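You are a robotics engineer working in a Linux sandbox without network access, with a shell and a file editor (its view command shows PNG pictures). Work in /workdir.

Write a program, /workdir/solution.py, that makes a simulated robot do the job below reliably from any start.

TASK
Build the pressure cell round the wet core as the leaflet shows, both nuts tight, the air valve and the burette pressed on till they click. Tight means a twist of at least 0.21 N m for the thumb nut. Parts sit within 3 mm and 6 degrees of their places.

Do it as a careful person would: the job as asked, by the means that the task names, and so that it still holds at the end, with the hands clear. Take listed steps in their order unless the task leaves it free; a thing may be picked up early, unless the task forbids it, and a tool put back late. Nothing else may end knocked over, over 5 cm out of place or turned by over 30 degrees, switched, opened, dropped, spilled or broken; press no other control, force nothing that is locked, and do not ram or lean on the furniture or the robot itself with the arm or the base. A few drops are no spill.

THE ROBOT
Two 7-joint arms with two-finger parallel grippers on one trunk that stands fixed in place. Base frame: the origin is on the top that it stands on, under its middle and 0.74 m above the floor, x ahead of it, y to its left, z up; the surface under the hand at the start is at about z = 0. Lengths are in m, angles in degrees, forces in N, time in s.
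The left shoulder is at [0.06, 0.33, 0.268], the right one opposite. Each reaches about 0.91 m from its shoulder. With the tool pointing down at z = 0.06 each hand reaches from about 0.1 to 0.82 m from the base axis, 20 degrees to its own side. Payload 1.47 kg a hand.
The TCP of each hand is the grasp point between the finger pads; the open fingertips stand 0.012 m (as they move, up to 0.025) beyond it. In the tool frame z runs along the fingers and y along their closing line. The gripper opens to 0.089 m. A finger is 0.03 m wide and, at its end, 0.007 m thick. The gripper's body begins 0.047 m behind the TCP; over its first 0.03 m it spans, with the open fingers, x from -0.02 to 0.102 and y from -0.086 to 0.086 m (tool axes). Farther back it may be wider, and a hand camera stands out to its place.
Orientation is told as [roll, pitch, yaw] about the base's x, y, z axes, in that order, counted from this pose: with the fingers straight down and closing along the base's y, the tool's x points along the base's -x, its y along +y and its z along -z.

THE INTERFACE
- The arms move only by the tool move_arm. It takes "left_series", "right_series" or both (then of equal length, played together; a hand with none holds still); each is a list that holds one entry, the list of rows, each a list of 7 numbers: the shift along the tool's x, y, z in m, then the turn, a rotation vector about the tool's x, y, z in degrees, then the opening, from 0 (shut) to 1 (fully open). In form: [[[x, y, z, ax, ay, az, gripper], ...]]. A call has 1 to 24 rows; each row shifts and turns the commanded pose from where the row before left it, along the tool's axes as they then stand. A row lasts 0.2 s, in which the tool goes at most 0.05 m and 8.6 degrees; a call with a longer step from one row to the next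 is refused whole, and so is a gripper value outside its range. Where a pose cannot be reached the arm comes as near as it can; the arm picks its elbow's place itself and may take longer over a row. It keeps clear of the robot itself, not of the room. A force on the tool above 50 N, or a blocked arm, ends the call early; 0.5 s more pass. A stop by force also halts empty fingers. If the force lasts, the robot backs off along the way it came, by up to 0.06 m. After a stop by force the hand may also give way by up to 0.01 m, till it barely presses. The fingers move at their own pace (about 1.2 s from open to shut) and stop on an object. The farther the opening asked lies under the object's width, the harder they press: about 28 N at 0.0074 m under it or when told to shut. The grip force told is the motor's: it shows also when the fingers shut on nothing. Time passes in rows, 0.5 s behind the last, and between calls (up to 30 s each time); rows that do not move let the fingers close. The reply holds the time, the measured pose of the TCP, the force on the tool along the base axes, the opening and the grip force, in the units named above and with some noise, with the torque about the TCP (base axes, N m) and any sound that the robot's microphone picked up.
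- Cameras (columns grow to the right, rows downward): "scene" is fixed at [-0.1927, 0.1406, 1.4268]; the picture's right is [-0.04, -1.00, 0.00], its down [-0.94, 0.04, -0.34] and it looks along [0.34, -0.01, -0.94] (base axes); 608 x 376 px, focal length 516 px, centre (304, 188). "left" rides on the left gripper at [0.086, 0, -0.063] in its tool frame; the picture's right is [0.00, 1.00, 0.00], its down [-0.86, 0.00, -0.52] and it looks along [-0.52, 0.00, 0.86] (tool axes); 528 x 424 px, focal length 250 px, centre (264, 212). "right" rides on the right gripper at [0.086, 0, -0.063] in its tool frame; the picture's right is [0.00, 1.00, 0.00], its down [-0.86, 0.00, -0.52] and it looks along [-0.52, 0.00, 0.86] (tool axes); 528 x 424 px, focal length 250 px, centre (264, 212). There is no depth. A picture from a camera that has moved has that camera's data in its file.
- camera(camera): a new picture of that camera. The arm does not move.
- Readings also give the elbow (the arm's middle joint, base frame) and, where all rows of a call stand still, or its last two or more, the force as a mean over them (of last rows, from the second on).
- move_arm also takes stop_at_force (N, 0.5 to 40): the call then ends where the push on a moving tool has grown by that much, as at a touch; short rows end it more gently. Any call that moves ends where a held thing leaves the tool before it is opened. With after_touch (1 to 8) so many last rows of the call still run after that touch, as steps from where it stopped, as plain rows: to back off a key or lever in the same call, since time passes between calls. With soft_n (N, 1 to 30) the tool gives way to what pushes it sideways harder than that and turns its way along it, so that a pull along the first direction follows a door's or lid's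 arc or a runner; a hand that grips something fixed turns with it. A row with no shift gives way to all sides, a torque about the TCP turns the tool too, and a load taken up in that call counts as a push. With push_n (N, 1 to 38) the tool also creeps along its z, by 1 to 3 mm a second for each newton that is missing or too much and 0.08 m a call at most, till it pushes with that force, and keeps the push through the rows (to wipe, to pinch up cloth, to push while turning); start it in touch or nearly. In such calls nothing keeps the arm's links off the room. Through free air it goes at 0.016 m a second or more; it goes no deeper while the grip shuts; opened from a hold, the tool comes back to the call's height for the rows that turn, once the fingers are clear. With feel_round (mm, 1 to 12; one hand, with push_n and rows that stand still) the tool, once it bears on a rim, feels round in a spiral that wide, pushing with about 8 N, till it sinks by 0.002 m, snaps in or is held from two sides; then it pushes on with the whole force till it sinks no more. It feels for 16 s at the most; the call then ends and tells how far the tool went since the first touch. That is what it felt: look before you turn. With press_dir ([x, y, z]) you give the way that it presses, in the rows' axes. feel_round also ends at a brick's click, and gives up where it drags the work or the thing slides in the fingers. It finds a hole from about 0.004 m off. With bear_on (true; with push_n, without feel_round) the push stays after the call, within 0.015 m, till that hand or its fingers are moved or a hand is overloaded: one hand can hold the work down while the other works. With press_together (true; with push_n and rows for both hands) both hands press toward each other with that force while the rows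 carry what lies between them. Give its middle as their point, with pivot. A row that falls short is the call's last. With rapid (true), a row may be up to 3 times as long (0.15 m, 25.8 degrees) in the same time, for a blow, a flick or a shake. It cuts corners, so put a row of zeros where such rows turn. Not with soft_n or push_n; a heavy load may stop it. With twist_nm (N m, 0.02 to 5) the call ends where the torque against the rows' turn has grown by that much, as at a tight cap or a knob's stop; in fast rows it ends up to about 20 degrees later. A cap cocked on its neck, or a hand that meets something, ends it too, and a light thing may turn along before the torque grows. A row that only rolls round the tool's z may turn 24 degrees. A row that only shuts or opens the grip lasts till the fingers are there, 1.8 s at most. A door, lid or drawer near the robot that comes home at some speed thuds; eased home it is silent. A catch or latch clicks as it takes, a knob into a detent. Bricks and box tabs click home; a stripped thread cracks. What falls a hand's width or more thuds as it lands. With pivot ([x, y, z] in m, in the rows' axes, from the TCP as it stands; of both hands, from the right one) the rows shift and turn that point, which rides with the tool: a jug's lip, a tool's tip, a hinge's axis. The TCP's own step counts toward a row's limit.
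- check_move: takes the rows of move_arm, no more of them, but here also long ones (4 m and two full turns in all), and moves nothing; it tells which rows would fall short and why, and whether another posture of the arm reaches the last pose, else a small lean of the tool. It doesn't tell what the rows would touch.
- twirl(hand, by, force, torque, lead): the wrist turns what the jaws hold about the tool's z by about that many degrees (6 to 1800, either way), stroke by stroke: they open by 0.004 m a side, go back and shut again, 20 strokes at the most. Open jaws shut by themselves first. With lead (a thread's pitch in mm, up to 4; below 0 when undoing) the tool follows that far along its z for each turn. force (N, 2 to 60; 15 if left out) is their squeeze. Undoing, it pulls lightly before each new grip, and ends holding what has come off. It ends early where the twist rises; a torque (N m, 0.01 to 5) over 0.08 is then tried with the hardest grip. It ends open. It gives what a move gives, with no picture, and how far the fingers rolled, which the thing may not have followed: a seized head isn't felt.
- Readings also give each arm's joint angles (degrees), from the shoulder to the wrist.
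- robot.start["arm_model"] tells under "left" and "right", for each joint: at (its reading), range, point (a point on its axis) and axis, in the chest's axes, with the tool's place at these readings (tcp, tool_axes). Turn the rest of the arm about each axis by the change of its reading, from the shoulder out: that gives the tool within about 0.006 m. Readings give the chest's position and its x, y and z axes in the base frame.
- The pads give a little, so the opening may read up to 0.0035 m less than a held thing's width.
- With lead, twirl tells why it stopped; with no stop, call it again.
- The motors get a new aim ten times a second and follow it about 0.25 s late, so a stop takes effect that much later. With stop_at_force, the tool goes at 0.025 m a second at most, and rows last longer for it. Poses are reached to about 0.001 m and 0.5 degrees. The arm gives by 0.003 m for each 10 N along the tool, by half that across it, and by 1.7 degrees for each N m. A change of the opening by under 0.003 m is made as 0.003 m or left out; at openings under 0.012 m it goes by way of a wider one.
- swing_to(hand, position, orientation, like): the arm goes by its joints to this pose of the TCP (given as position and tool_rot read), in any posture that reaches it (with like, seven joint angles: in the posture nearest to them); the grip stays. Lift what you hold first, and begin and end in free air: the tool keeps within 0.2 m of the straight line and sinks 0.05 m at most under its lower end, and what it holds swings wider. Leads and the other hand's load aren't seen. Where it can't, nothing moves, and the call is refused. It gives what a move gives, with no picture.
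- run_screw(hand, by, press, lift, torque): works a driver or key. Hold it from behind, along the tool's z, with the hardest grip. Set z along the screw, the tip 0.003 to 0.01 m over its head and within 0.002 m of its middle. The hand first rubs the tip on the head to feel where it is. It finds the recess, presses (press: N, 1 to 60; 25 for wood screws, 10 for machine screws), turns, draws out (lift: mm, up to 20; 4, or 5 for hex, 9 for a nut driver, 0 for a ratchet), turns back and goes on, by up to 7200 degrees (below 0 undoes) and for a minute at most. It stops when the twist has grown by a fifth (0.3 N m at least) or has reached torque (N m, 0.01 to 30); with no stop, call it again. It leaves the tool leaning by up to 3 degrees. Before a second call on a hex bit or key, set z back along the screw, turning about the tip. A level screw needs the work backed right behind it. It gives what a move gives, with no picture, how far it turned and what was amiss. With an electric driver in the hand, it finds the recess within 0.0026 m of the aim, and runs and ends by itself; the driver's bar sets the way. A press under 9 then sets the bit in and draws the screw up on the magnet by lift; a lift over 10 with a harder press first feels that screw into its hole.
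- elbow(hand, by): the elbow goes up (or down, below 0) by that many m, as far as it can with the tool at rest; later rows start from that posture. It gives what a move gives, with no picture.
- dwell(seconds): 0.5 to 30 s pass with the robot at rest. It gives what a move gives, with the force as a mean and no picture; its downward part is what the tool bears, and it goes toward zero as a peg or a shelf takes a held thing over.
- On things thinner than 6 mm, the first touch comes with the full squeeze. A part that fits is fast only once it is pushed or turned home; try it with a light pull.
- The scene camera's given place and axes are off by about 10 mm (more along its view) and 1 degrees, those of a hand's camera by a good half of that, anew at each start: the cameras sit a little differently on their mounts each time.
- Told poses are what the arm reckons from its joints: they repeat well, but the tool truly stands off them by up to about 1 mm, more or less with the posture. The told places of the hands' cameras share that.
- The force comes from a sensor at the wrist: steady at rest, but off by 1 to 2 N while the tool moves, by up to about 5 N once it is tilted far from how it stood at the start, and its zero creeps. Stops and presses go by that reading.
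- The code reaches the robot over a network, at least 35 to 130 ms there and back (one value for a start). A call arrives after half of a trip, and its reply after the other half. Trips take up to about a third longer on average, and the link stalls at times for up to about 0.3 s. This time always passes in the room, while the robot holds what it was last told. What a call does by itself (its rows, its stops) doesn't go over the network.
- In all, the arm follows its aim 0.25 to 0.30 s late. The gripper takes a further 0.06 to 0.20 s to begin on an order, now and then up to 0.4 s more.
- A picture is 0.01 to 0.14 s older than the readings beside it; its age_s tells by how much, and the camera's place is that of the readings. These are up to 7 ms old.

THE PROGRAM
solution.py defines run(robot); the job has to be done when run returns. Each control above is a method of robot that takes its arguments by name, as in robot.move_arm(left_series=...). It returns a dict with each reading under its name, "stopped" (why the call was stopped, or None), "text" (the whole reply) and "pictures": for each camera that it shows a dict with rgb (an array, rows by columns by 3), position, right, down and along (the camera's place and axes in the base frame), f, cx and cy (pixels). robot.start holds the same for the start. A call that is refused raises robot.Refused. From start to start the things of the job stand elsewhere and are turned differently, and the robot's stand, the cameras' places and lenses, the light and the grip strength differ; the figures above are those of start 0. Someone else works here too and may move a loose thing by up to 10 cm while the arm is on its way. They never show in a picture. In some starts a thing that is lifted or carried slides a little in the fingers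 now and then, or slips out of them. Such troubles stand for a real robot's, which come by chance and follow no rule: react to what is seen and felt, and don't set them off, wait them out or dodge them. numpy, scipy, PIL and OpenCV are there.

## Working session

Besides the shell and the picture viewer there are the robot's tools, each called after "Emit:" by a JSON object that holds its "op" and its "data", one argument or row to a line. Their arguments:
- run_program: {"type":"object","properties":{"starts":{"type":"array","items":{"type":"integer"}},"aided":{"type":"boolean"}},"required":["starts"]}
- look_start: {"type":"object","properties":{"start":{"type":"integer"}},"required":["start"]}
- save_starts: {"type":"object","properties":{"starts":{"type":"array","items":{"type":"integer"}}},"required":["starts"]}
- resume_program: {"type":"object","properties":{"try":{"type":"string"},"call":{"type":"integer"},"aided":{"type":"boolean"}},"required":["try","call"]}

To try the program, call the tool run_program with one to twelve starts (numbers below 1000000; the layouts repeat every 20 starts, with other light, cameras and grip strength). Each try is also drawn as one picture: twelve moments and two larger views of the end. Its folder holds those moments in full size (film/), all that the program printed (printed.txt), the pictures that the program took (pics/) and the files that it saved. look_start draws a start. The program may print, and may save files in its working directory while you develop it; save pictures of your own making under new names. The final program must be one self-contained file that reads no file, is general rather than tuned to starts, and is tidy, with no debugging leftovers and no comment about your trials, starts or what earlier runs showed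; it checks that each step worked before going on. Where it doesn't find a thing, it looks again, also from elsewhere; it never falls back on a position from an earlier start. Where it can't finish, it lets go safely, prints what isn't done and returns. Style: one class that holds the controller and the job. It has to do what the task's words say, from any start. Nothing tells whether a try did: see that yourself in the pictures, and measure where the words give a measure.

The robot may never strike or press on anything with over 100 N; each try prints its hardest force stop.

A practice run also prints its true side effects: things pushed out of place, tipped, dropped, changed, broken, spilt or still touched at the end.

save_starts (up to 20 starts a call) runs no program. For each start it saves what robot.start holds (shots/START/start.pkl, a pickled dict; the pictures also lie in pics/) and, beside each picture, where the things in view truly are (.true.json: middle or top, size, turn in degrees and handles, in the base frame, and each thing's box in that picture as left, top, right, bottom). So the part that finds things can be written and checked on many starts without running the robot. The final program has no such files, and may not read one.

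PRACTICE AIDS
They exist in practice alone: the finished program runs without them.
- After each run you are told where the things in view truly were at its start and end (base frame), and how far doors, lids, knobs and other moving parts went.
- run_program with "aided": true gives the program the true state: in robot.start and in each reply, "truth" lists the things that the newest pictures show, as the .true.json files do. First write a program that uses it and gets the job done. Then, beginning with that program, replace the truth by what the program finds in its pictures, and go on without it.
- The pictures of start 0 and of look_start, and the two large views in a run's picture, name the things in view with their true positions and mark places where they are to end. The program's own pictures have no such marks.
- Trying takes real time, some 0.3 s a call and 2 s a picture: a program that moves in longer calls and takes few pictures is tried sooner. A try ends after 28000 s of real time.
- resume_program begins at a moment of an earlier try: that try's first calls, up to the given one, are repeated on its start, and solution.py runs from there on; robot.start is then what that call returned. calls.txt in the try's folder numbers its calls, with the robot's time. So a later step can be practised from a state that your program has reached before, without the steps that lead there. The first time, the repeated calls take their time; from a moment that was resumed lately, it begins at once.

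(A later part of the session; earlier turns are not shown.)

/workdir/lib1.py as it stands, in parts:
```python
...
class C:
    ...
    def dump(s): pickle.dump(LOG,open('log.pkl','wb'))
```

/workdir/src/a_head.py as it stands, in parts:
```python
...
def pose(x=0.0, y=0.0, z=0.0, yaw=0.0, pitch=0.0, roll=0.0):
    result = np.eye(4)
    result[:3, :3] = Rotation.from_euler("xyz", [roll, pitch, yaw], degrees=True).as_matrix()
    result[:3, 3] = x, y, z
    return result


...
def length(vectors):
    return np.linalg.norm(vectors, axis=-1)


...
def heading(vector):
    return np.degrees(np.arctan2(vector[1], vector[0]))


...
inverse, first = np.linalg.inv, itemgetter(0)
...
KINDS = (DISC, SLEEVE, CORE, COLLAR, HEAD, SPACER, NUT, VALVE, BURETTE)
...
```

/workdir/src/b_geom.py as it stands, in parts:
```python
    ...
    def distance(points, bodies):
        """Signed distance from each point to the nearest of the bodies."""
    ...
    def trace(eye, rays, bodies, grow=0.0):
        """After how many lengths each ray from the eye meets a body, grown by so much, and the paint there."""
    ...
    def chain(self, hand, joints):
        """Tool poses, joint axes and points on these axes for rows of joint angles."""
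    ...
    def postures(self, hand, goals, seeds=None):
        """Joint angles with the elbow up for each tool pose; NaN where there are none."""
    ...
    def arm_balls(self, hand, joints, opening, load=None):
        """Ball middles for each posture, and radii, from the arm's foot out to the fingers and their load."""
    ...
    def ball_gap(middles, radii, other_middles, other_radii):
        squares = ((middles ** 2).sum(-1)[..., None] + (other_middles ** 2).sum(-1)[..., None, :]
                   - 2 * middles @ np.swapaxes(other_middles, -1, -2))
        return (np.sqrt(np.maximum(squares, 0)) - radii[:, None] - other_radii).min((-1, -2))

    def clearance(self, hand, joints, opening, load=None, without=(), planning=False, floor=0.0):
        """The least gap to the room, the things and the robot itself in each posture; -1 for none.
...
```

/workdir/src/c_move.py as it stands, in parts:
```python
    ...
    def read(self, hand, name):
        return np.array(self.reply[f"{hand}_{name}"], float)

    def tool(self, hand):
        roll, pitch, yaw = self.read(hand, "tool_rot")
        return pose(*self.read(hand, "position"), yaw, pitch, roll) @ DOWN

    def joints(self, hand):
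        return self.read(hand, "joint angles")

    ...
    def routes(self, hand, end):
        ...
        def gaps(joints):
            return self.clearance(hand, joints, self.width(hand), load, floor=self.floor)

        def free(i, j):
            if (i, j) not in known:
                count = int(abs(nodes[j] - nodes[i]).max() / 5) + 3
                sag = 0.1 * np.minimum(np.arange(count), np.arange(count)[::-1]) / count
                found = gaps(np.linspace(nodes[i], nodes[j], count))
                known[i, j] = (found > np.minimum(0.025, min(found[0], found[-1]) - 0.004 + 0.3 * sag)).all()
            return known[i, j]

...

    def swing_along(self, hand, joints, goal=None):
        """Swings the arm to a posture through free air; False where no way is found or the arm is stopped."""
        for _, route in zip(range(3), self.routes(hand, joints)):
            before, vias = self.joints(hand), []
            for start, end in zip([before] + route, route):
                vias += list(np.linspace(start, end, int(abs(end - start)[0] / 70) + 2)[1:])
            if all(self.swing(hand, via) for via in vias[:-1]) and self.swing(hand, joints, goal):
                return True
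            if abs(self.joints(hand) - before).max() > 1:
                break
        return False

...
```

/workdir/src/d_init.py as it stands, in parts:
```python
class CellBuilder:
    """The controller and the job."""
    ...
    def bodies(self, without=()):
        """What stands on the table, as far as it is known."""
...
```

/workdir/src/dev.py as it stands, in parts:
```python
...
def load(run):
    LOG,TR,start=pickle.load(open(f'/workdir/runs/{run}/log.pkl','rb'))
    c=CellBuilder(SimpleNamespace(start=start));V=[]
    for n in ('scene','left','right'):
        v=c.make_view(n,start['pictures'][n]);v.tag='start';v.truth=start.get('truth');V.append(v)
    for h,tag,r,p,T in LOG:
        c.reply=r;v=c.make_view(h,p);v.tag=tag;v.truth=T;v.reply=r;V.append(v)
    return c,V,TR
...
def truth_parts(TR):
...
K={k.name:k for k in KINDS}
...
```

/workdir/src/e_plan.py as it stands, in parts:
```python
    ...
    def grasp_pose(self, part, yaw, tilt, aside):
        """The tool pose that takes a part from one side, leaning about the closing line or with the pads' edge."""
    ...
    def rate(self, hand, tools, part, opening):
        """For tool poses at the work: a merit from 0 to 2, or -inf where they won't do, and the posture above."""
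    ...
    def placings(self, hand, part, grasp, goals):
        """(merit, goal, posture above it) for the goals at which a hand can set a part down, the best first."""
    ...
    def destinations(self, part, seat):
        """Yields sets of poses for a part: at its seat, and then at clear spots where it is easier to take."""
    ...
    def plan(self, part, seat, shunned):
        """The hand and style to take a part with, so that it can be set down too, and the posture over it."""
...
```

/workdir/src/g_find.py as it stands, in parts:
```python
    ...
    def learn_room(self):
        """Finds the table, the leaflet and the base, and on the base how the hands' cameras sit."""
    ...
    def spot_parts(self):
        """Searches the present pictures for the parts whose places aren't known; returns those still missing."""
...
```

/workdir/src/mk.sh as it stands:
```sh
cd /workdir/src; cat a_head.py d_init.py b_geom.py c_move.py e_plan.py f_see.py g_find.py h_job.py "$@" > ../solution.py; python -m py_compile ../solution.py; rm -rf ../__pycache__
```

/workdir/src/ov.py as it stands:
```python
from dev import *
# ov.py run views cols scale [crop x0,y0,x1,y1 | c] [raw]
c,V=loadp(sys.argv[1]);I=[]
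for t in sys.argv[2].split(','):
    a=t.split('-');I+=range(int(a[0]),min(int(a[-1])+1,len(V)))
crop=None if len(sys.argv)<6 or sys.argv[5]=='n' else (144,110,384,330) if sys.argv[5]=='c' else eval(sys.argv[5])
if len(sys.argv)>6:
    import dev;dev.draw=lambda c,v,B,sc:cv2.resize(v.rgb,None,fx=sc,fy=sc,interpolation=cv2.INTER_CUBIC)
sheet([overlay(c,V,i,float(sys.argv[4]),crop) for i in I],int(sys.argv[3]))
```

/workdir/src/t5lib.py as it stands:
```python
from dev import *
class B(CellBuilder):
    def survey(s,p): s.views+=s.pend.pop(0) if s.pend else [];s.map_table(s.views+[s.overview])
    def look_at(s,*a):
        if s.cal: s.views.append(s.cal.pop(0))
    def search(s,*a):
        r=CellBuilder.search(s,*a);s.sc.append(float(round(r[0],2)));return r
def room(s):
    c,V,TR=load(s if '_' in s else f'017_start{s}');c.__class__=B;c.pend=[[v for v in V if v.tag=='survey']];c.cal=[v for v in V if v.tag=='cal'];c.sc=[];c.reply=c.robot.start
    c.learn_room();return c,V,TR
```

View /workdir/runs/020_start70/film.png

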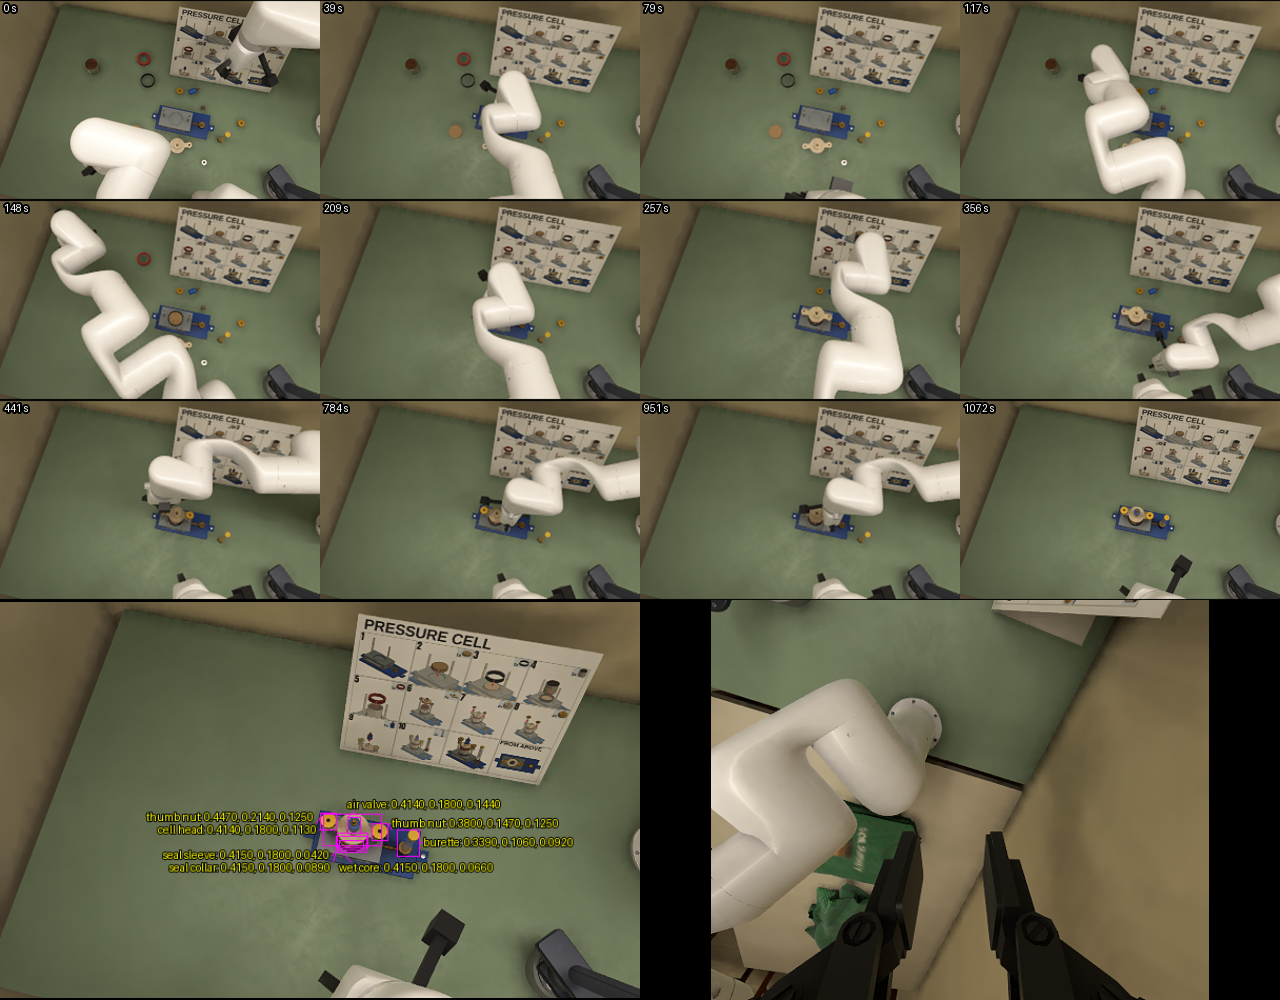

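```bash
cd /workdir && cat > src/tr.sh <<'E'
grep -v "> find_parts\|> pick\|> approach\|> release\|> deliver\|< approach True\|< pick True\|< insert P\|> feel_round" /workdir/runs/$1/trace.txt | sed 's/^ *//; s/  */ /g; s/move_arm //; s/stopped in row/row/; s/stop_at_force/f/' | cut -c1-${2:-170}
E
sh src/tr.sh 020_start70 | grep -v "^proud\|^settle\|{'f': 8}" | head -190
```

```text
> learn_room () t=0 #0
search [] 7 (0.3885,P[ 0.4498 -0.056 0. ]/62)
search [] 7 (0.5534,P[0.4149 0.1823 0. ]/0)
base fit [-1.01 -1.96 0. ] -0.05 share 0.87
base fit [ 0.04 -0.36 0. ] -0.58 share 0.93
base fit [ 0.15 0.05 -0. ] -0.30 share 0.90
base fit [ 0.13 -0.18 0. ] -0.44 share 0.92
> install (porous disc,P[0. 0. 0.03]/0) t=62 #38
search ['cell head'] 19 (0.6361,P[0.3252 0.232 0. ]/0)
search ['wet core'] 19 (0.6128,P[0.7985 0.3475 0. ]/0)
search ['porous disc'] 19 (0.7028,P[0.4635 0.3416 0. ]/0)
search ['seal collar'] 19 (0.6548,P[0.7174 0.1435 0. ]/0)
search ['seal sleeve'] 19 (0.7049,P[0.6228 0.183 0. ]/0)
search ['air valve'] 19 (0.713,P[0.481 0.0668 0.011 ]/90)
search ['burette'] 19 (0.5071,P[0.251 0.0726 0. ]/0)
search ['thumb nut'] 19 (0.822,P[0.5072 0.0972 0. ]/0)
search ['thumb nut'] 19 (0.6417,P[ 0.2601 -0.0321 0. ]/0)
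search ['spacer'] 19 (0.735,P[0.3953 0.0562 0. ]/0)
search ['spacer'] 19 (0.6563,P[0.2147 0.1804 0. ]/0)
plan (porous disc,P[0.414 0.1802 0.03 ]/0,set()) = (left,(255,0,0),[ -2 -11 0 133 0 58 73])
measure (porous disc,(view17)) P[0.4607 0.34 0. ]/0 0.9474
measure (porous disc,(view17,view18)) P[0.4607 0.3399 0. ]/0 0.9223
measure (porous disc,(view18,view19)) P[0.4607 0.3397 0. ]/0 0.7798
measure (porous disc,(view20)) P[0.4601 0.3396 0. ]/0 0.6777
> insert (left,porous disc,P[0.414 0.1802 0.03 ]/0) t=96 #53
load view21 shift [-0.09 0.17 0. ] turn [-0. 0. -0.]
load view22 shift [0.37 0.11 0. ] turn [ 0. -0. 0.]
base fit [-0.65 0.12 0.9 ] 0.02 share 0.82
#60 {'f': 4} [0.4135, 0.1807, 0.0587] [-0.1, 0.1, -165.1] w 0.0524 F [-0.2, 0.0, 0.7] M [0.0, 0.0, 0.0] {'stopped': 'row 6 (left hand): the force on th'}
match 0.81
measure (porous disc,(view23)) P[0.4142 0.1805 0.0309]/0 0.9655
sits (left,porous disc,P[0.4133 0.1803 0.0309]/0) = True
< deliver True
> install (seal sleeve,P[0. 0. 0.034]/0) t=106 #63
plan (seal sleeve,P[0.414 0.1802 0.034 ]/0,set()) = (left,(240,0,0),[14 18 0 99 0 64 74])
measure (seal sleeve,(view24)) P[0.6196 0.1835 0. ]/0 0.8148
measure (seal sleeve,(view24,view25)) P[0.6194 0.1835 0. ]/0 0.8702
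measure (seal sleeve,(view25,view26)) P[0.6193 0.1831 0. ]/0 0.7435
measure (seal sleeve,(view27)) P[0.6191 0.182 0. ]/0 0.6327
> insert (left,seal sleeve,P[0.414 0.1802 0.034 ]/0) t=122 #77
load view28 shift [ 0.09 -0.2 0. ] turn [ 0. 0. -0.]
load view29 shift [-0.08 0.24 -0. ] turn [ 0. -0. -0.]
base fit [-0.94 -0.2 0.53] -0.02 share 0.89
#84 {'f': 4} [0.4078, 0.2068, 0.0673] [0.0, -0.1, -165.5] w 0.0068 F [-0.1, 0.4, 1.0] M [-0.03, 0.02, 0.0] {'stopped': 'row 7 (left hand): the force on th'}
match 0.38
measure (seal sleeve,(view30)) P[0.4134 0.1807 0.0345]/0 0.7248
sits (left,seal sleeve,P[0.413 0.18 0.0345]/0) = True
< deliver True
> install (wet core,P[0. 0. 0.041]/0) t=133 #87
plan (wet core,P[0.414 0.1802 0.041 ]/0,set()) = (left,(180,20,0),[-1 42 0 66 1 53 -2])
measure (wet core,(view31)) P[0.7924 0.3502 0. ]/0 0.8374
measure (wet core,(view31,view32)) P[0.7921 0.35 0. ]/0 0.8344
measure (wet core,(view32,view33)) P[0.7921 0.3498 0. ]/0 0.6544
measure (wet core,(view34)) P[0.7923 0.35 0. ]/0 0.6696
> insert (left,wet core,P[0.414 0.1802 0.041 ]/0) t=152 #101
load view35 shift [-0.09 -0.08 -0. ] turn [ 0. -0. -0.]
load view36 shift [ 0.04 -0.09 0. ] turn [ 0. -0. -0.]
base fit [-1.04 0.11 0.61] -0.04 share 0.91
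#108 {'f': 4} [0.4135, 0.1806, 0.0917] [0.2, 20.1, -165.4] w 0.0532 F [-0.4, -0.3, -2.3] M [0.03, -0.04, 0.01] {'stopped': 'row 8 (left hand): the force on th'}
match 0.79
measure (wet core,(view37)) P[0.413 0.1806 0.0416]/0 0.9645
sits (left,wet core,P[0.4129 0.1803 0.0416]/0) = True
< deliver True
> install (seal collar,P[0. 0. 0.0825]/0) t=163 #111
plan (seal collar,P[0.414 0.1802 0.0825]/0,set()) = (left,(255,0,0),[16 41 0 62 0 77 91])
measure (seal collar,(view38)) P[0.7138 0.1456 0. ]/0 0.9495
measure (seal collar,(view38,view39)) P[0.7137 0.1457 0. ]/0 0.8922
measure (seal collar,(view39,view40)) P[0.7136 0.1455 0. ]/0 0.8548
measure (seal collar,(view41)) P[0.7137 0.1449 0. ]/0 0.8476
> insert (left,seal collar,P[0.414 0.1802 0.0825]/0) t=181 #125
load view42 shift [ 0.06 -0.12 0. ] turn [-0. 0. -0.]
load view43 shift [-0.13 0.07 0. ] turn [0. 0. 0.]
base fit [-0.5 -0.4 0.8] -0.06 share 0.83
#132 {'f': 4} [0.4146, 0.2032, 0.1246] [0.0, -0.2, 179.7] w 0.012 F [-0.4, 0.3, 1.4] M [-0.03, 0.01, -0.02] {'stopped': 'row 5 (left hand): the force on th'}
#133 {'push_n': 10, 'feel_round': 3} [0.4147, 0.203, 0.1172] [0.0, 0.1, 178.4] w 0.012 F [-0.4, -0.5, 1.5] M [-0.05, -0.02, 0.0] {'stopped': 'row 2 (left hand): it sank a
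match 0.84
measure (seal collar,(view44)) P[0.4137 0.1797 0.0833]/0 0.7452
sits (left,seal collar,P[0.4135 0.1798 0.0833]/0) = True
< deliver True
> install (cell head,P[0. 0. 0.096]/0) t=193 #136
plan (cell head,P[0.414 0.1802 0.096 ]/0,set()) = (left,(195,0,0),[ 20 -37 0 153 0 65 35])
measure (cell head,(view45)) P[0.3248 0.2304 0. ]/0 0.7922
measure (cell head,(view45,view46)) P[0.3248 0.2309 0. ]/0 0.8124
measure (cell head,(view46,view47)) P[0.3245 0.231 0. ]/0 0.7193
measure (cell head,(view48)) P[0.3241 0.2311 0. ]/0 0.7224
> insert (left,cell head,P[0.414 0.1802 0.096 ]/0) t=209 #150
load view49 shift [-0.05 0.12 -0. ] turn [-0. 0. -0.1]
load view50 shift [0.07 0.08 0. ] turn [ 0. -0. -0.1]
base fit [-0.38 -0.19 0.21] -0.08 share 0.90
#156 {'f': 4} [0.4135, 0.1801, 0.1347] [-0.1, 0.0, 179.2] w 0.0279 F [-0.5, 0.3, 1.0] M [-0.02, -0.02, 0.0] {'stopped': 'row 20 (left hand): the force on t'}
match 0.86
measure (cell head,(view51)) P[0.4138 0.1801 0.0962]/0 0.8111
sits (left,cell head,P[0.4136 0.18 0.0962]/0) = True
< deliver True
> install (spacer,P[0.0475 0. 0.108 ]/0) t=220 #159
plan (spacer,P[0.3801 0.1469 0.108 ]/0,set()) = (left,(135,0,0),[ 39 -5 0 128 0 57 -6])
measure (spacer,(view52)) P[0.3962 0.0571 0. ]/0 0.925
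measure (spacer,(view52,view53)) P[0.3963 0.0575 0. ]/0 0.9238
lose (spacer,P[0.3963 0.0575 0. ]/0) = None
< approach False
< pick False
search ['spacer'] 1 (0.1316,P[0.2466 0.1674 0. ]/0)
search ['spacer'] 2 (0.4131,P[0.3957 0.0584 0. ]/0)
plan (spacer,P[0.3801 0.1469 0.108 ]/0,set()) = (left,(135,0,0),[ 39 -5 0 128 0 57 -6])
measure (spacer,(view56)) P[0.3966 0.0574 0. ]/0 0.9
measure (spacer,(view56,view57)) P[0.3965 0.0575 0. ]/0 0.9048
lose (spacer,P[0.3965 0.0575 0. ]/0) = None
< approach False
< pick False
search ['spacer'] 1 (0.1412,P[0.2917 0.2117 0. ]/0)
search ['spacer'] 2 (0.391,P[0.3954 0.0584 0. ]/0)
plan (spacer,P[0.3801 0.1469 0.108 ]/0,set()) = (left,(135,0,0),[ 39 -5 0 128 0 57 -6])
measure (spacer,(view60)) P[0.3964 0.0574 0. ]/0 0.975
measure (spacer,(view60,view61)) P[0.3962 0.0576 0. ]/0 0.9429
lose (spacer,P[0.3962 0.0576 0. ]/0) = None
< approach False
< pick False
search ['spacer'] 1 (0.1591,P[0.2464 0.1675 0. ]/0)
search ['spacer'] 2 (0.4125,P[0.3959 0.0583 0. ]/0)
plan (spacer,P[0.3801 0.1469 0.108 ]/0,set()) = (left,(135,0,0),[ 39 -5 0 128 0 57 -6])
measure (spacer,(view64)) P[0.3965 0.0575 0. ]/0 0.875
measure (spacer,(view64,view65)) P[0.3963 0.0576 0. ]/0 0.8952
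lose (spacer,P[0.3963 0.0576 0. ]/0) = None
< approach False
< pick False
search ['spacer'] 1 (0.1716,P[0.2459 0.1698 0. ]/0)
search ['spacer'] 2 (0.4068,P[0.3956 0.0583 0. ]/0)
plan (spacer,P[0.3801 0.1469 0.108 ]/0,set()) = (left,(135,0,0),[ 39 -5 0 128 0 57 -6])
measure (spacer,(view68)) P[0.3963 0.0573 0. ]/0 0.95
measure (spacer,(view68,view69)) P[0.3962 0.0573 0. ]/0 0.9429
lose (spacer,P[0.3962 0.0573 0. ]/0) = None
< approach False
< pick False
search ['spacer'] 1 (0.1314,P[0.2458 0.167 0. ]/0)
search ['spacer'] 2 (0.4026,P[0.3954 0.0584 0. ]/0)
plan (spacer,P[0.3801 0.1469 0.108 ]/0,set()) = (left,(135,0,0),[ 39 -5 0 128 0 57 -6])
measure (spacer,(view72)) P[0.3965 0.0573 0. ]/0 0.95
measure (spacer,(view72,view73)) P[0.3962 0.0576 0. ]/0 0.9048
lose (spacer,P[0.3962 0.0576 0. ]/0) = None
< approach False
< pick False
search ['spacer'] 1 (0.0937,P[0.2459 0.1691 0. ]/0)
search ['spacer'] 2 (0.3948,P[0.3955 0.0584 0. ]/0)
plan (spacer,P[0.3801 0.1469 0.108 ]/0,set()) = (left,(135,0,0),[ 39 -5 0 128 0 57 -6])
measure (spacer,(view76)) P[0.3965 0.0577 0. ]/0 0.875
measure (spacer,(view76,view77)) P[0.3963 0.0576 0. ]/0 0.9333
lose (spacer,P[0.3963 0.0576 0. ]/0) = None
< approach False
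< pick False
search ['spacer'] 1 (0.14,P[0.2452 0.1694 0. ]/0)
search ['spacer'] 2 (0.4074,P[0.3956 0.0582 0. ]/0)
plan (spacer,P[0.3801 0.1469 0.108 ]/0,set()) = (left,(135,0,0),[ 39 -5 0 128 0 57 -6])
measure (spacer,(view80)) P[0.3964 0.0573 0. ]/0 0.95
measure (spacer,(view80,view81)) P[0.3963 0.0575 0. ]/0 0.8857
lose (spacer,P[0.3963 0.0575 0. ]/0) = None
< approach False
< pick False
search ['spacer'] 1 (0.1331,P[0.2462 0.167 0. ]/0)
search ['spacer'] 2 (0.3801,P[0.3954 0.0581 0. ]/0)
plan (spacer,P[0.3801 0.1469 0.108 ]/0,set()) = (left,(135,0,0),[ 39 -5 0 128 0 57 -6])
measure (spacer,(view84)) P[0.3965 0.0572 0. ]/0 0.95
measure (spacer,(view84,view85)) P[0.3963 0.0574 0. ]/0 0.9238
measure (spacer,(view85,view86)) P[0.396 0.0579 0. ]/0 0.7651
measure (spacer,(view87)) P[0.3957 0.0584 0. ]/0 0.7872
> insert (left,spacer,P[0.3801 0.1469 0.108 ]/0) t=334 #261
load view88 shift [-0.1 -0.06 0. ] turn [-0. 0. 0.]
load view89 shift [-0.12 -0.03 0. ] turn [ 0. 0. -0.]
base fit [ 0.49 -0.01 0.39] -0.12 share 0.92
#266 {'f': 4} [0.38, 0.1463, 0.1348] [0.0, -0.1, 44.7] w 0.0189 F [0.0, 0.7, 2.0] M [-0.09, 0.02, 0.01] {'stopped': 'row 13 (left hand): the force on t'}
match 0.85
measure (spacer,(view90)) P[0.38 0.1466 0.1084]/0 0.9057
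sits (left,spacer,P[0.3805 0.1469 0.1084]/0) = True
< deliver True
> install (spacer,P[-0.0475 0. 0.108 ]/0) t=343 #269
plan (spacer,P[0.4478 0.2135 0.108 ]/0,set()) = (right,(165,0,0),[ 73 14 0 105 0 61 88])
measure (spacer,(view91)) P[0.216 0.1795 0. ]/0 0.8095
measure (spacer,(view91,view92)) P[0.2159 0.1792 0. ]/0 0.8241
measure (spacer,(view92,view93)) P[0.215 0.1794 0. ]/0 0.7025
measure (spacer,(view94)) P[0.2151 0.1799 0. ]/0 0.7255
> insert (right,spacer,P[0.4478 0.2135 0.108 ]/0) t=364 #285
load view95 shift [-0.2 -0.19 -0. ] turn [0. 0. 0.]
load view96 shift [ 0.01 -0.04 0. ] turn [0. 0. 0.]
base fit [-0.77 -0.09 0.34] 0.12 share 0.94
#292 {'f': 4} [0.447, 0.2134, 0.1524] [-0.1, -0.2, -135.4] w 0.0185 F [-0.3, -0.3, 0.1] M [-0.03, 0.06, 0.01] {'stopped': 'row 5 (right hand): the force on t'}
#293 {'push_n': 10, 'feel_round': 3} [0.4468, 0.2124, 0.1338] [-0.1, 0.1, -135.4] w 0.0185 F [0.3, -0.3, 1.4] M [-0.01, 0.04, 0.01] {'stopped': 'row 2 (right hand): it sa
match 0.88
measure (spacer,(view97)) P[0.4472 0.2136 0.1083]/0 0.8596
sits (right,spacer,P[0.447 0.2135 0.1083]/0) = True
< deliver True
> install (thumb nut,P[0.0475 0. 0.124 ]/0) t=376 #296
```

```bash
cd /workdir && ls -l --time-style=full-iso runs/020_start70/ | awk '{print $7,$9}' | sort | sed -n '1,3p;$p'; sh src/tr.sh 020_start70 330 | sed -n '/> tighten/,$p' | grep -v "^settle\|{'f': 8}" | sed "s/'force': 20, 'torque': 0.3, 'lead': 1.0//" | awk '/air valve/{v=1} v||!/^measure/' | cut -c1-300; cd src; python ov.py 020_start70 54,86,87 3 2 c raw
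```

```text
 
00:00:00.000000000 calls.txt
00:00:00.000000000 film.png
13:06:05.955662926 film
> tighten () t=441 #346
> twirl (thumb nut,1750) t=441 #346
#356 twirl {'by': 1750, } [0.3805, 0.147, 0.1509] [0.0, -0.4, 69.3] w 0.0393 F [0.3, 0.2, 0.0] M [-0.04, 0.06, 0.0] {'fingers rolled': '1070.0', 'strokes': '7'}
#357 twirl {'by': 680.0, } [0.3803, 0.1465, 0.1487] [-0.7, 0.2, 108.9] w 0.0393 F [0.1, 0.8, -0.2] M [-0.13, 0.04, 0.0] {'fingers rolled': '680.0', 'strokes': '5'}
< twirl (1750,None)
> twirl (thumb nut,1750) t=568 #359
#369 twirl {'by': 1750, } [0.447, 0.2135, 0.1498] [0.4, -0.4, 69.4] w 0.0393 F [0.2, 0.2, 0.3] M [-0.04, 0.05, 0.0] {'fingers rolled': '1070.0', 'strokes': '7'}
#370 twirl {'by': 680.0, } [0.4465, 0.2139, 0.1473] [-0.9, -0.8, 109.3] w 0.0393 F [0.2, 0.1, -0.2] M [-0.02, 0.07, 0.01] {'fingers rolled': '680.0', 'strokes': '5'}
< twirl (1750,None)
> twirl (thumb nut,200) t=696 #372
#382 twirl {'by': 200, } [0.3801, 0.1468, 0.1472] [0.1, -0.1, -139.9] w 0.0393 F [-0.1, 0.2, -0.2] M [-0.05, 0.02, 0.0] {'fingers rolled': '200.0', 'strokes': '3'}
< twirl (200,None)
> twirl (thumb nut,200) t=727 #384
#394 twirl {'by': 200, } [0.4471, 0.214, 0.1461] [0.0, -0.2, -140.0] w 0.0393 F [0.3, 0.1, 0.1] M [-0.02, 0.09, 0.0] {'fingers rolled': '200.0', 'strokes': '3'}
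< twirl (200,None)
> twirl (thumb nut,200) t=756 #396
#406 twirl {'by': 200, } [0.3803, 0.1472, 0.1467] [0.4, 0.0, -139.8] w 0.042 F [0.3, 0.2, -0.1] M [-0.04, 0.08, 0.0] {'fingers rolled': '200.0', 'strokes': '3'}
< twirl (200,None)
> twirl (thumb nut,200) t=786 #408
#418 twirl {'by': 200, } [0.4472, 0.2138, 0.146] [0.2, 0.1, -140.3] w 0.042 F [0.0, 0.5, 0.1] M [-0.08, 0.04, -0.01] {'fingers rolled': '200.0', 'strokes': '3'}
< twirl (200,None)
> twirl (thumb nut,200) t=815 #420
#430 twirl {'by': 200, } [0.3806, 0.1467, 0.1458] [-0.2, -0.2, -139.6] w 0.0404 F [0.1, 0.4, 0.0] M [-0.06, 0.06, 0.0] {'fingers rolled': '200.0', 'strokes': '3'}
< twirl (200,None)
> twirl (thumb nut,200) t=844 #432
#442 twirl {'by': 200, } [0.4474, 0.2133, 0.146] [0.2, 0.1, -139.5] w 0.0408 F [-0.1, 0.2, -0.2] M [-0.04, 0.02, 0.0] {'fingers rolled': '200.0', 'strokes': '3'}
< twirl (200,None)
> twirl (thumb nut,200) t=874 #444
#454 twirl {'by': 200, } [0.381, 0.147, 0.1458] [0.0, -0.1, 160.0] w 0.0424 F [0.0, 1.0, 0.0] M [-0.16, 0.03, 0.0] {'stopped': 'the twist at the wrist rose to the torque asked for', 'fingers rolled': '119.0', 'strokes': '3'}
< twirl (119,the twist at the wrist rose to the torque asked for)
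> twirl (thumb nut,200) t=905 #456
#466 twirl {'by': 200, } [0.4467, 0.213, 0.1457] [-0.1, -0.1, -138.3] w 0.0424 F [0.2, 0.8, -0.1] M [-0.13, 0.07, 0.0] {'stopped': 'the twist at the wrist rose to the torque asked for', 'fingers rolled': '11.0', 'strokes': '2'}
< twirl (11,the twist at the wrist rose to the torque asked for)
> twirl (thumb nut,200) t=930 #468
#478 twirl {'by': 200, } [0.3801, 0.1466, 0.1458] [0.2, 0.1, -121.8] w 0.0416 F [0.0, 0.3, 0.0] M [-0.07, 0.05, 0.0] {'stopped': 'the twist at the wrist rose to the torque asked for', 'fingers rolled': '1.0', 'strokes': '2'}
< twirl (1,the twist at the wrist rose to the torque asked for)
> twirl (thumb nut,200) t=952 #480
#490 twirl {'by': 200, } [0.4456, 0.2122, 0.1458] [-0.1, 0.0, -140.9] w 0.0424 F [0.1, 0.8, 0.1] M [-0.13, 0.05, 0.0] {'stopped': 'the twist at the wrist rose to the torque asked for', 'fingers rolled': '17.0', 'strokes': '2'}
< twirl (17,the twist at the wrist rose to the torque asked for)
> install (air valve,P[0. 0. 0.122]/0) t=977 #492
plan (air valve,P[0.414 0.1802 0.122 ]/0,set()) = (right,(0,35,0),[ 37 5 0 125 47 31 -77])
measure (air valve,(view148)) P[0.4805 0.0681 0.011 ]/90 1
measure (air valve,(view148,view149)) P[0.4808 0.0681 0.011 ]/90 0.9627
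measure (air valve,(view149,view150)) P[0.4808 0.0677 0.011 ]/90 0.8465
measure (air valve,(view151)) P[0.4806 0.0675 0.011 ]/90 0.8462
> insert (right,air valve,P[0.414 0.1802 0.122 ]/0) t=996 #507
load view152 shift [ 0.54 -0.02 -0. ] turn [0. 0. 0.]
load view153 shift [ 0.04 0. -0. ] turn [0. 0. 0.]
base fit [-0.8 1.35 -0.3 ] 0.00 share 0.59
#514 {'f': 4} [0.3968, 0.191, 0.1578] [-1.1, -55.3, -29.8] w 0.022 F [0.1, -1.2, 1.2] M [-0.04, -0.01, 0.05] {'stopped': 'row 5 (right hand): the force on t'}
proud 8.9 side [ 0.99 -1.15]
proud 8.9 side [ 0.99 -1.15]
#515 {'push_n': 10, 'feel_round': 3} [0.3963, 0.1898, 0.1524] [-2.5, -56.9, -25.6] w 0.022 F [-1.1, -8.0, 9.5] M [-0.32, -0.1, -0.15] {'the right tool went since the first touch': '[-0.0003, -0.0015, -0.005]'}
proud 4.1 side [ 1.55 -2.07]
> press_home (right) t=1021 #515
#516 {'f': 12} [0.3962, 0.19, 0.1484] [-2.1, -56.9, -26.9] w 0.022 F [-0.5, -1.1, 1.4] M [0.0, 0.03, 0.02] {'stopped': 'row 7 (right hand): the force on t', 'heard': 'snap'}
#517 {'f': 12} [0.3961, 0.1901, 0.1482] [-1.7, -57.2, -27.4] w 0.022 F [-0.7, -0.5, 1.3] M [0.01, 0.02, 0.03] {'stopped': 'row 6 (right hand): the force on t'}
< press_home True
match 0.81
measure (air valve,(view154)) P[0.4124 0.1816 0.1217]/0 0.7574
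sits (right,air valve,P[0.4132 0.1815 0.1217]/0) = True
< deliver True
> install (burette,P[0.106 0. 0.028]/0) t=1027 #520
plan (burette,P[0.3384 0.1058 0.028 ]/0,set()) = (right,(255,0,0),[ 65 -6 0 118 0 68 -10])
FAILED travel (right,[ 65 -6 0 118 0 68 -10],P[0.251 0.0726 0.263 ]/0)
< approach False
< pick False
plan (burette,P[0.3384 0.1058 0.028 ]/0,{('right', (255, 0, 0)), ('right', (270, 0, 0)), ('right', () = (right,(300,0,0),[ 65 -6 0 118 0 68 -55])
FAILED travel (right,[ 65 -6 0 118 0 68 -55],P[0.251 0.0726 0.263 ]/0)
< approach False
< pick False
plan (burette,P[0.3384 0.1058 0.028 ]/0,{('right', (330, 0, 0)), ('right', (225, 0, 0)), ('right', () = (right,(345,0,0),[ 65 -6 0 118 0 68 -100])
FAILED travel (right,[ 65 -6 0 118 0 68 -100],P[0.251 0.0726 0.263 ]/0)
< approach False
< pick False
plan (burette,P[0.3384 0.1058 0.028 ]/0,{('right', (330, 0, 0)), ('right', (0, 0, 0)), ('right', (34) = (right,(30,0,0),[ 65 -6 0 118 0 68 -145])
FAILED travel (right,[ 65 -6 0 118 0 68 -145],P[0.251 0.0726 0.263 ]/0)
< approach False
< pick False
plan (burette,P[0.3384 0.1058 0.028 ]/0,{('right', (330, 0, 0)), ('right', (30, 0, 0)), ('right', (0) = (right,(210,0,0),[ 65 -6 0 118 0 68 35])
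FAILED travel (right,[ 65 -6 0 118 0 68 35],P[0.251 0.0726 0.263 ]/0)
< approach False
< pick False
plan (burette,P[0.3384 0.1058 0.028 ]/0,{('right', (210, 0, 0)), ('right', (60, 0, 0)), ('right', (2) = (right,(165,0,0),[ 65 -6 0 118 0 68 80])
FAILED travel (right,[ 65 -6 0 118 0 68 80],P[0.251 0.0726 0.263 ]/0)
< approach False
< pick False
plan (burette,P[0.3384 0.1058 0.028 ]/0,{('right', (210, 0, 0)), ('right', (60, 0, 0)), ('right', (2) = (right,(120,0,0),[ 65 -6 0 118 0 68 125])
FAILED travel (right,[ 65 -6 0 118 0 68 125],P[0.251 0.0726 0.263 ]/0)
< approach False
< pick False
plan (burette,P[0.3384 0.1058 0.028 ]/0,{('right', (105, 0, 0)), ('right', (210, 0, 0)), ('right', () = (left,(75,0,0),[ 53 -31 0 140 0 71 -52])
measure (burette,(view155)) P[0.2528 0.0726 0. ]/0 0.7767
measure (burette,(view155,view156)) P[0.253 0.0725 0. ]/0 0.7321
measure (burette,(view156,view157)) P[0.2531 0.0727 0. ]/0 0.6873
measure (burette,(view158)) P[0.2528 0.0726 0. ]/0 0.8
> insert (left,burette,P[0.3384 0.1058 0.028 ]/0) t=1055 #538
load view159 shift [-0.01 0.08 0. ] turn [-0. -0. 0.]
load view160 shift [ 0.37 -0.04 0. ] turn [ 0. -0. 0.]
base fit [ 1.46 -0.13 0.35] -0.09 share 0.95
#543 {'f': 4} [0.3396, 0.1057, 0.1227] [0.2, 0.1, 74.5] w 0.0164 F [-0.9, 1.0, 1.7] M [-0.08, -0.11, 0.0] {'stopped': 'row 9 (left hand): the force on th'}
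proud 1.2 side [ 0.12 -0.27]
proud 1.2 side [ 0.12 -0.27]
> press_home (left) t=1062 #543
#544 {'f': 12} [0.3399, 0.1054, 0.1227] [0.2, 0.1, 74.5] w 0.0164 F [-1.2, 1.1, 1.7] M [-0.09, -0.11, -0.01] {'stopped': 'row 5 (left hand): the force on th'}
#545 {'f': 18} [0.3396, 0.1065, 0.1212] [0.1, 0.2, 74.5] w 0.0164 F [-1.9, 2.8, 0.5] M [-0.16, -0.21, -0.02] {'stopped': 'row 6 (left hand): the force on th', 'heard': 'snap'}
#546 {'f': 18} [0.3396, 0.1065, 0.1212] [0.1, 0.2, 74.5] w 0.0164 F [-1.4, 1.3, 1.4] M [-0.12, -0.16, 0.0] {'stopped': 'row 5 (left hand): the force on th'}
< press_home True
match 0.49
measure (burette,(view161)) P[0.3398 0.1064 0.0284]/0 0.675
sits (left,burette,P[0.3397 0.1058 0.0284]/0) = True
< deliver True
> stand_back () t=1069 #549
```

View /workdir/v/m.png

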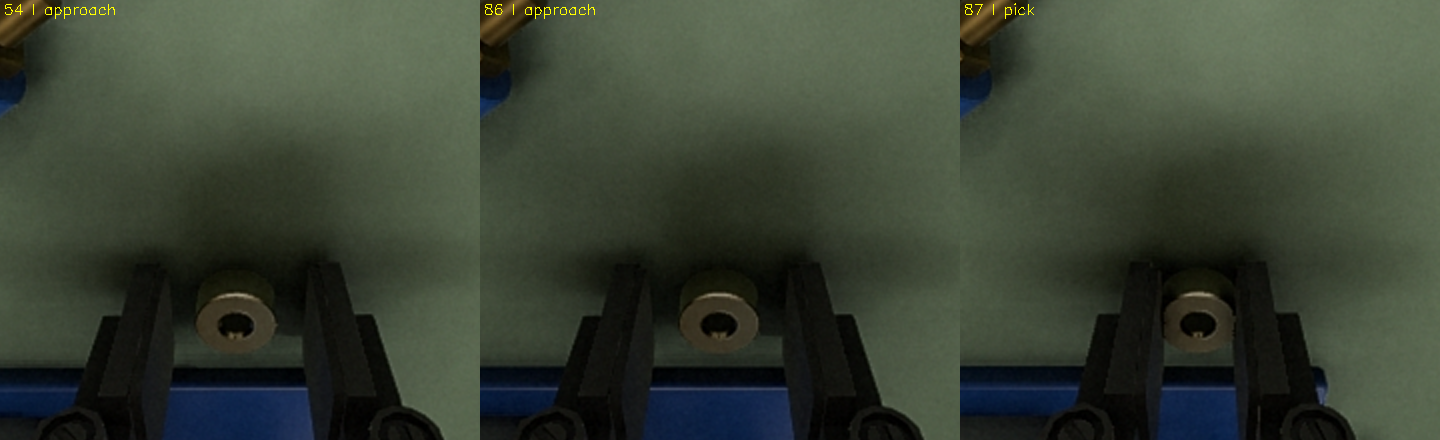

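```bash
cd /workdir/src && cat >> dev.py <<'E'
def state(run,n):
    st=pickle.load(open(f'/workdir/runs/{run}/state{n}.pkl','rb'));c=CellBuilder.__new__(CellBuilder)
    parts=[SimpleNamespace(**dict(p,kind=K[p['kind']],shape=K[p['kind']].shape)) for p in st.pop('parts')]
    vars(c).update(st,parts=parts,views=[]);return c
E
cat > t17.py <<'E'
from dev import *
c=state('020_start70',520);h='right';print(c.joints('left'),c.joints(h),c.arms['left'].parked,c.tool(h)[:3,3])
end=np.array([65,-6,0,118,0,68,-10.]);Q=np.linspace(c.joints(h),end,12)
print(c.clearance(h,Q,0.031,None,floor=c.floor))
print(c.clearance(h,Q,0.031,None,floor=0.01))
m,r=c.arm_balls(h,Q,0.031);d=c.distance(m,c.bodies())-r;print(d[:,6:].min(1),d[:,6:].argmin(1)+6)
om,orr=c.arm_balls('left',c.joints('left')[None],0.03);print(c.ball_gap(m,r,om[0],orr))
print([ (n.round(2),round(o,3)) for n,o in c.walls]);print([np.round((o-m[...,:2]@n-r)[:,6:].min(1),3) for n,o in c.walls])
E
python t17.py; grep -n "" ../runs/020_start70/calls.txt | sed -n '519,526p'
```

```text
[   3.3  -51.9   -0.8  106.9   -0.7  125.1 -102.9] [ 75.3  39.5   0.7  74.3 -54.2  89.2 -63.3] True [0.3958 0.1899 0.2286]
[0.026  0.021  0.0135 0.014  0.0225 0.0371 0.0552 0.0572 0.0642 0.0755 0.0905 0.1081]
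[0.0322 0.021  0.0135 0.014  0.0225 0.0371 0.0552 0.0572 0.0642 0.0755 0.0905 0.1081]
[0.0396 0.0378 0.0413 0.0506 0.0639 0.0795 0.0872 0.0937 0.0931 0.0964 0.1024 0.1092] [76 76 76 76 76 76 76 41 41 41 41 70]
[0.0619 0.0508 0.0433 0.0438 0.0522 0.0669 0.0852 0.0872 0.0942 0.1055 0.1205 0.1381]
[(array([0.02, 1.  ]), np.float64(0.803)), (array([ 0.7 , -0.71]), np.float64(0.594)), (array([ 1.  , -0.01]), np.float64(0.99)), (array([0.76, 0.65]), np.float64(1.07)), (array([0.71, 0.71]), np.float64(1.058))]
[array([0.456, 0.472, 0.488, 0.506, 0.525, 0.544, 0.561, 0.57 , 0.581, 0.593, 0.607, 0.622]), array([0.312, 0.306, 0.301, 0.289, 0.278, 0.267, 0.256, 0.245, 0.235, 0.225, 0.216, 0.207]), array([0.563, 0.571, 0.582, 0.594, 0.608, 0.623, 0.633, 0.642, 0.652, 0.662, 0.673, 0.684]), array([0.604, 0.617, 0.631, 0.646, 0.662, 0.679, 0.697, 0.706, 0.714, 0.722, 0.73 , 0.739]), array([0.598, 0.611, 0.625, 0.641, 0.658, 0.675, 0.689, 0.697, 0.705, 0.714, 0.723, 0.733])]
519:519 1026.9 s move_arm
520:520 1027.0 s camera
521:521 1035.7 s swing_to
522:522 1038.1 s swing_to
523:523 1039.7 s swing_to
524:524 1041.7 s swing_to
525:525 1041.8 s check_move
526:526 1043.1 s move_arm
```

```bash
cd /workdir/src && python - <<'E'
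def sub(f,a,b):
    s=open(f).read();assert s.count(a)==1,(f,a,s.count(a));open(f,'w').write(s.replace(a,b))
s=open('c_move.py').read()
a=s.index('        def free(i, j):');b=s.index('    def swing_along')
s=s[:a]+'''        def free(i, j, margin):
            """Whether a swing keeps this margin, or nearly what the nearer of its ends has."""
            if (i, j) not in known:
                known[i, j] = gaps(np.linspace(nodes[i], nodes[j], int(abs(nodes[j] - nodes[i]).max() / 5) + 3))
            return known[i, j].min() > min(margin, known[i, j][[0, -1]].min() - 0.003)

        nodes = np.array([start, end])
        if free(0, 1, 0.025):
            yield [end]
        tools = self.chain(hand, nodes)[0]
        raised = self.postures(hand, [pose(z=z) @ tool for z in (0.08, 0.17) for tool in tools], np.tile(nodes, (2, 1)))
        folded = [[bearing, shoulder, 0, elbow, 0, 180 - shoulder - elbow, roll]
                  for bearing in np.linspace(start[0], end[0], 3) for roll in np.linspace(start[6], end[6], 3)
                  for shoulder, elbow in ((-35, 120), (-10, 95), (5, 70))]
        vias = np.vstack([raised, folded])
        nodes = np.vstack([nodes, vias[gaps(vias) > 0.02]])
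        inner = range(2, len(nodes))
        paths = [(0, 1)] + [(0, i, 1) for i in inner] + [(0, i, j, 1) for i in inner for j in inner if i != j]
        paths.sort(key=lambda path: length(np.diff(nodes[list(path)], axis=0)).sum() + 60 * len(path))
        for margin, path in product((0.025, 0.008), paths[:250]):
            if all(free(i, j, margin) for i, j in zip(path, path[1:])):
                yield list(nodes[list(path[1:])])

'''+s[b:]
open('c_move.py','w').write(s)
E
cat > t14.py <<'E'
from dev import *
import t5lib
for s in sys.argv[1:]:
    f=f'/workdir/src/room{s}.pkl'
    if not os.path.exists(f):
        class B(t5lib.B):
            def circle_base(s,h): s.views+=[v for v in s.cal if v.name==h];return []
            def fit(s,f,sh,views,*a,**k): return CellBuilder.fit(s,f,sh,views or s.views,*a,**k)
        c,V,TR=load(f'017_start{s}');c.__class__=B;c.pend=[[v for v in V if v.tag=='survey']];c.cal=[v for v in V if v.tag=='cal'];c.sc=[];c.reply=c.robot.start
        c.learn_room();c.spot_parts();print(c.sc);tp=truth_parts(TR)
        for p in c.parts:
            if p.pose is None: p.pose=[q for q in tp if q.kind is p.kind and all(o.pose is None or length((o.pose-q.pose)[:2,3])>0.01 for o in c.parts)][0].pose
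        pickle.dump({x:y for x,y in vars(c).items() if x not in('robot','parts','views','overview','pend','cal')}|{'parts':[dict(vars(p),kind=p.kind.name,shape=None) for p in c.parts]},open(f,'wb'))
    c=state(None,f);print(s,c.base[:2,3],heading(c.base[:,0]))
    for k in KINDS:
        for p,(x,z) in zip([p for p in c.parts if p.kind is k],k.seats):
            t=time.time();seat=c.base@pose(x,0,z)
            try:
                h,st,q=c.plan(p,seat,set());T=c.grasp_pose(p,*st);pl=c.placings(h,p,inverse(T)@p.pose,next(c.destinations(p,seat)))
                if st[1:]!=(0,0) or not pl: print('  ',k.name,p.pose[:2,3],h,st,round(c.rate(h,[T],p,k.wide)[0][0],2),'->',len(pl),pl and round(pl[0][0],2),round(time.time()-t,1))
            except Unfinished as e: print('  ',e,p.pose[:2,3])
            p.pose=seat;p.seated=True
E
sed -i "s|st=pickle.load(open(f'/workdir/runs/{run}/state{n}.pkl','rb'))|st=pickle.load(open(f'/workdir/runs/{run}/state{n}.pkl' if run else n,'rb'))|" dev.py
(python t14.py 40 41 42 43 44 > o1.txt 2>&1 &  python t14.py 45 46 47 48 49 > o2.txt 2>&1; wait); cat o1.txt o2.txt
python - <<'E'
import cv2,numpy as np,pickle
ims=[]
for s in (8,18,4,14,16,17):
    st=pickle.load(open(f'/workdir/shots/{s}/start.pkl','rb'));im=np.ascontiguousarray(st['pictures']['scene']['rgb'][:,:,::-1]);cv2.putText(im,str(s),(3,14),0,0.5,(0,255,255),1);ims.append(im)
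cv2.imwrite('/workdir/v/m.png',np.vstack([np.hstack(ims[:2]),np.hstack(ims[2:4]),np.hstack(ims[4:])]))
E
```

```text
[0.46, 0.52, 0.68, 0.68, 0.71, 0.57, 0.58, 0.65, 0.46, 0.8, 0.56, 0.62, 0.62]
40 [0.4135 0.1808] -135.07278937647473
   spacer [0.1057 0.2209] left (345, 40, 0) 1.69 -> 22 1.85 0.5
   air valve [0.2983 0.2652] right (0, 50, 0) 1.81 -> 14 1.89 0.4
[0.44, 0.44, 0.68, 0.66, 0.77, 0.54, 0.68, 0.64, 0.45, 0.77, 0.71, 0.69, 0.56]
41 [0.414  0.1803] -134.94463021471563
   spacer [0.1913 0.1067] right (270, -20, 0) 1.61 -> 23 1.81 0.6
   air valve [0.396  0.0712] left (0, 50, 0) 1.75 -> 24 1.95 0.3
[0.35, 0.48, 0.61, 0.64, 0.71, 0.52, 0.56, 0.66, 0.43, 0.78, 0.58, 0.81, 0.62]
42 [0.4135 0.1807] -135.05343531562502
   spacer [0.1134 0.1877] left (120, -20, 0) 1.78 -> 23 1.79 0.4
   air valve [0.5845 0.1816] left (0, 50, 0) 1.87 -> 24 1.95 0.3
[0.43, 0.56, 0.71, 0.74, 0.72, 0.56, 0.72, 0.61, 0.55, 0.67, 0.63, 0.8, 0.69]
43 [0.4136 0.1801] -135.0167523323367
   cell head [0.2558 0.2381] right (345, 20, 0) 1.98 -> 2 1.97 0.5
   air valve [ 0.2757 -0.0616] right (0, 35, 0) 1.97 -> 8 1.69 0.2
[0.42, 0.51, 0.71, 0.62, 0.74, 0.63, 0.7, 0.72, 0.48, 0.84, 0.79, 0.63, 0.58]
44 [0.4139 0.1805] -135.02461375704866
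   spacer [ 0.2138 -0.224 ] left (195, -20, 0) 1.94 -> 23 1.8 0.7
   air valve [0.4478 0.0269] right (180, 20, 0) 1.8 -> 0 [] 0.4
[0.4, 0.39, 0.68, 0.66, 0.73, 0.57, 0.52, 0.56, 0.43, 0.63, 0.35, 0.6, 0.51]
45 [0.3434 0.1094] -135.20108154271455
   spacer [ 0.1564 -0.2085] right (240, -20, 0) 1.79 -> 23 1.81 0.5
   thumb nut [ 0.053 -0.181] right (285, -20, 0) 1.78 -> 0 [] 0.6
   air valve [0.0945 0.2207] left (0, 35, 0) 1.69 -> 11 1.71 0.2
[0.42, 0.48, 0.67, 0.73, 0.7, 0.54, 0.63, 0.52, 0.52, 0.84, 0.7, 0.79, 0.76]
46 [0.4134 0.1806] -134.95148268986173
   cell head [0.2606 0.3795] right (285, 20, 0) 1.95 -> 2 1.98 0.4
   spacer [0.2632 0.2506] right (345, 20, 0) 1.98 -> 23 1.82 0.8
   air valve [ 0.2607 -0.036 ] right (0, 35, 0) 1.86 -> 8 1.69 0.2
[0.39, 0.46, 0.59, 0.59, 0.67, 0.54, 0.7, 0.65, 0.45, 0.74, 0.65, 0.68, 0.59]
47 [0.414  0.1808] -134.99334692190854
   air valve [ 0.3313 -0.0321] left (0, 50, 0) 1.86 -> 24 1.95 0.3
[0.33, 0.42, 0.65, 0.62, 0.71, 0.5, 0.61, 0.51, 0.37, 0.76, 0.72, 0.69, 0.69]
48 [0.3429 0.1101] -134.91076921652382
   seal collar [0.2286 0.3403] right (135, -20, 0) 1.87 -> 15 1.24 0.7
   spacer [ 0.1156 -0.1293] left (195, -20, 0) 1.67 -> 23 1.81 0.5
   no hand can take the air valve where it is [0.3688 0.2074]
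[0.36, 0.36, 0.65, 0.65, 0.73, 0.47, 0.64, 0.65, 0.46, 0.77, 0.76, 0.79, 0.78]
49 [0.4143 0.1805] -134.953079183484
   spacer [0.3717 0.0484] right (315, -20, 0) 1.96 -> 23 1.81 0.6
   air valve [0.4359 0.0864] right (0, 35, 0) 1.98 -> 8 1.69 0.2
```

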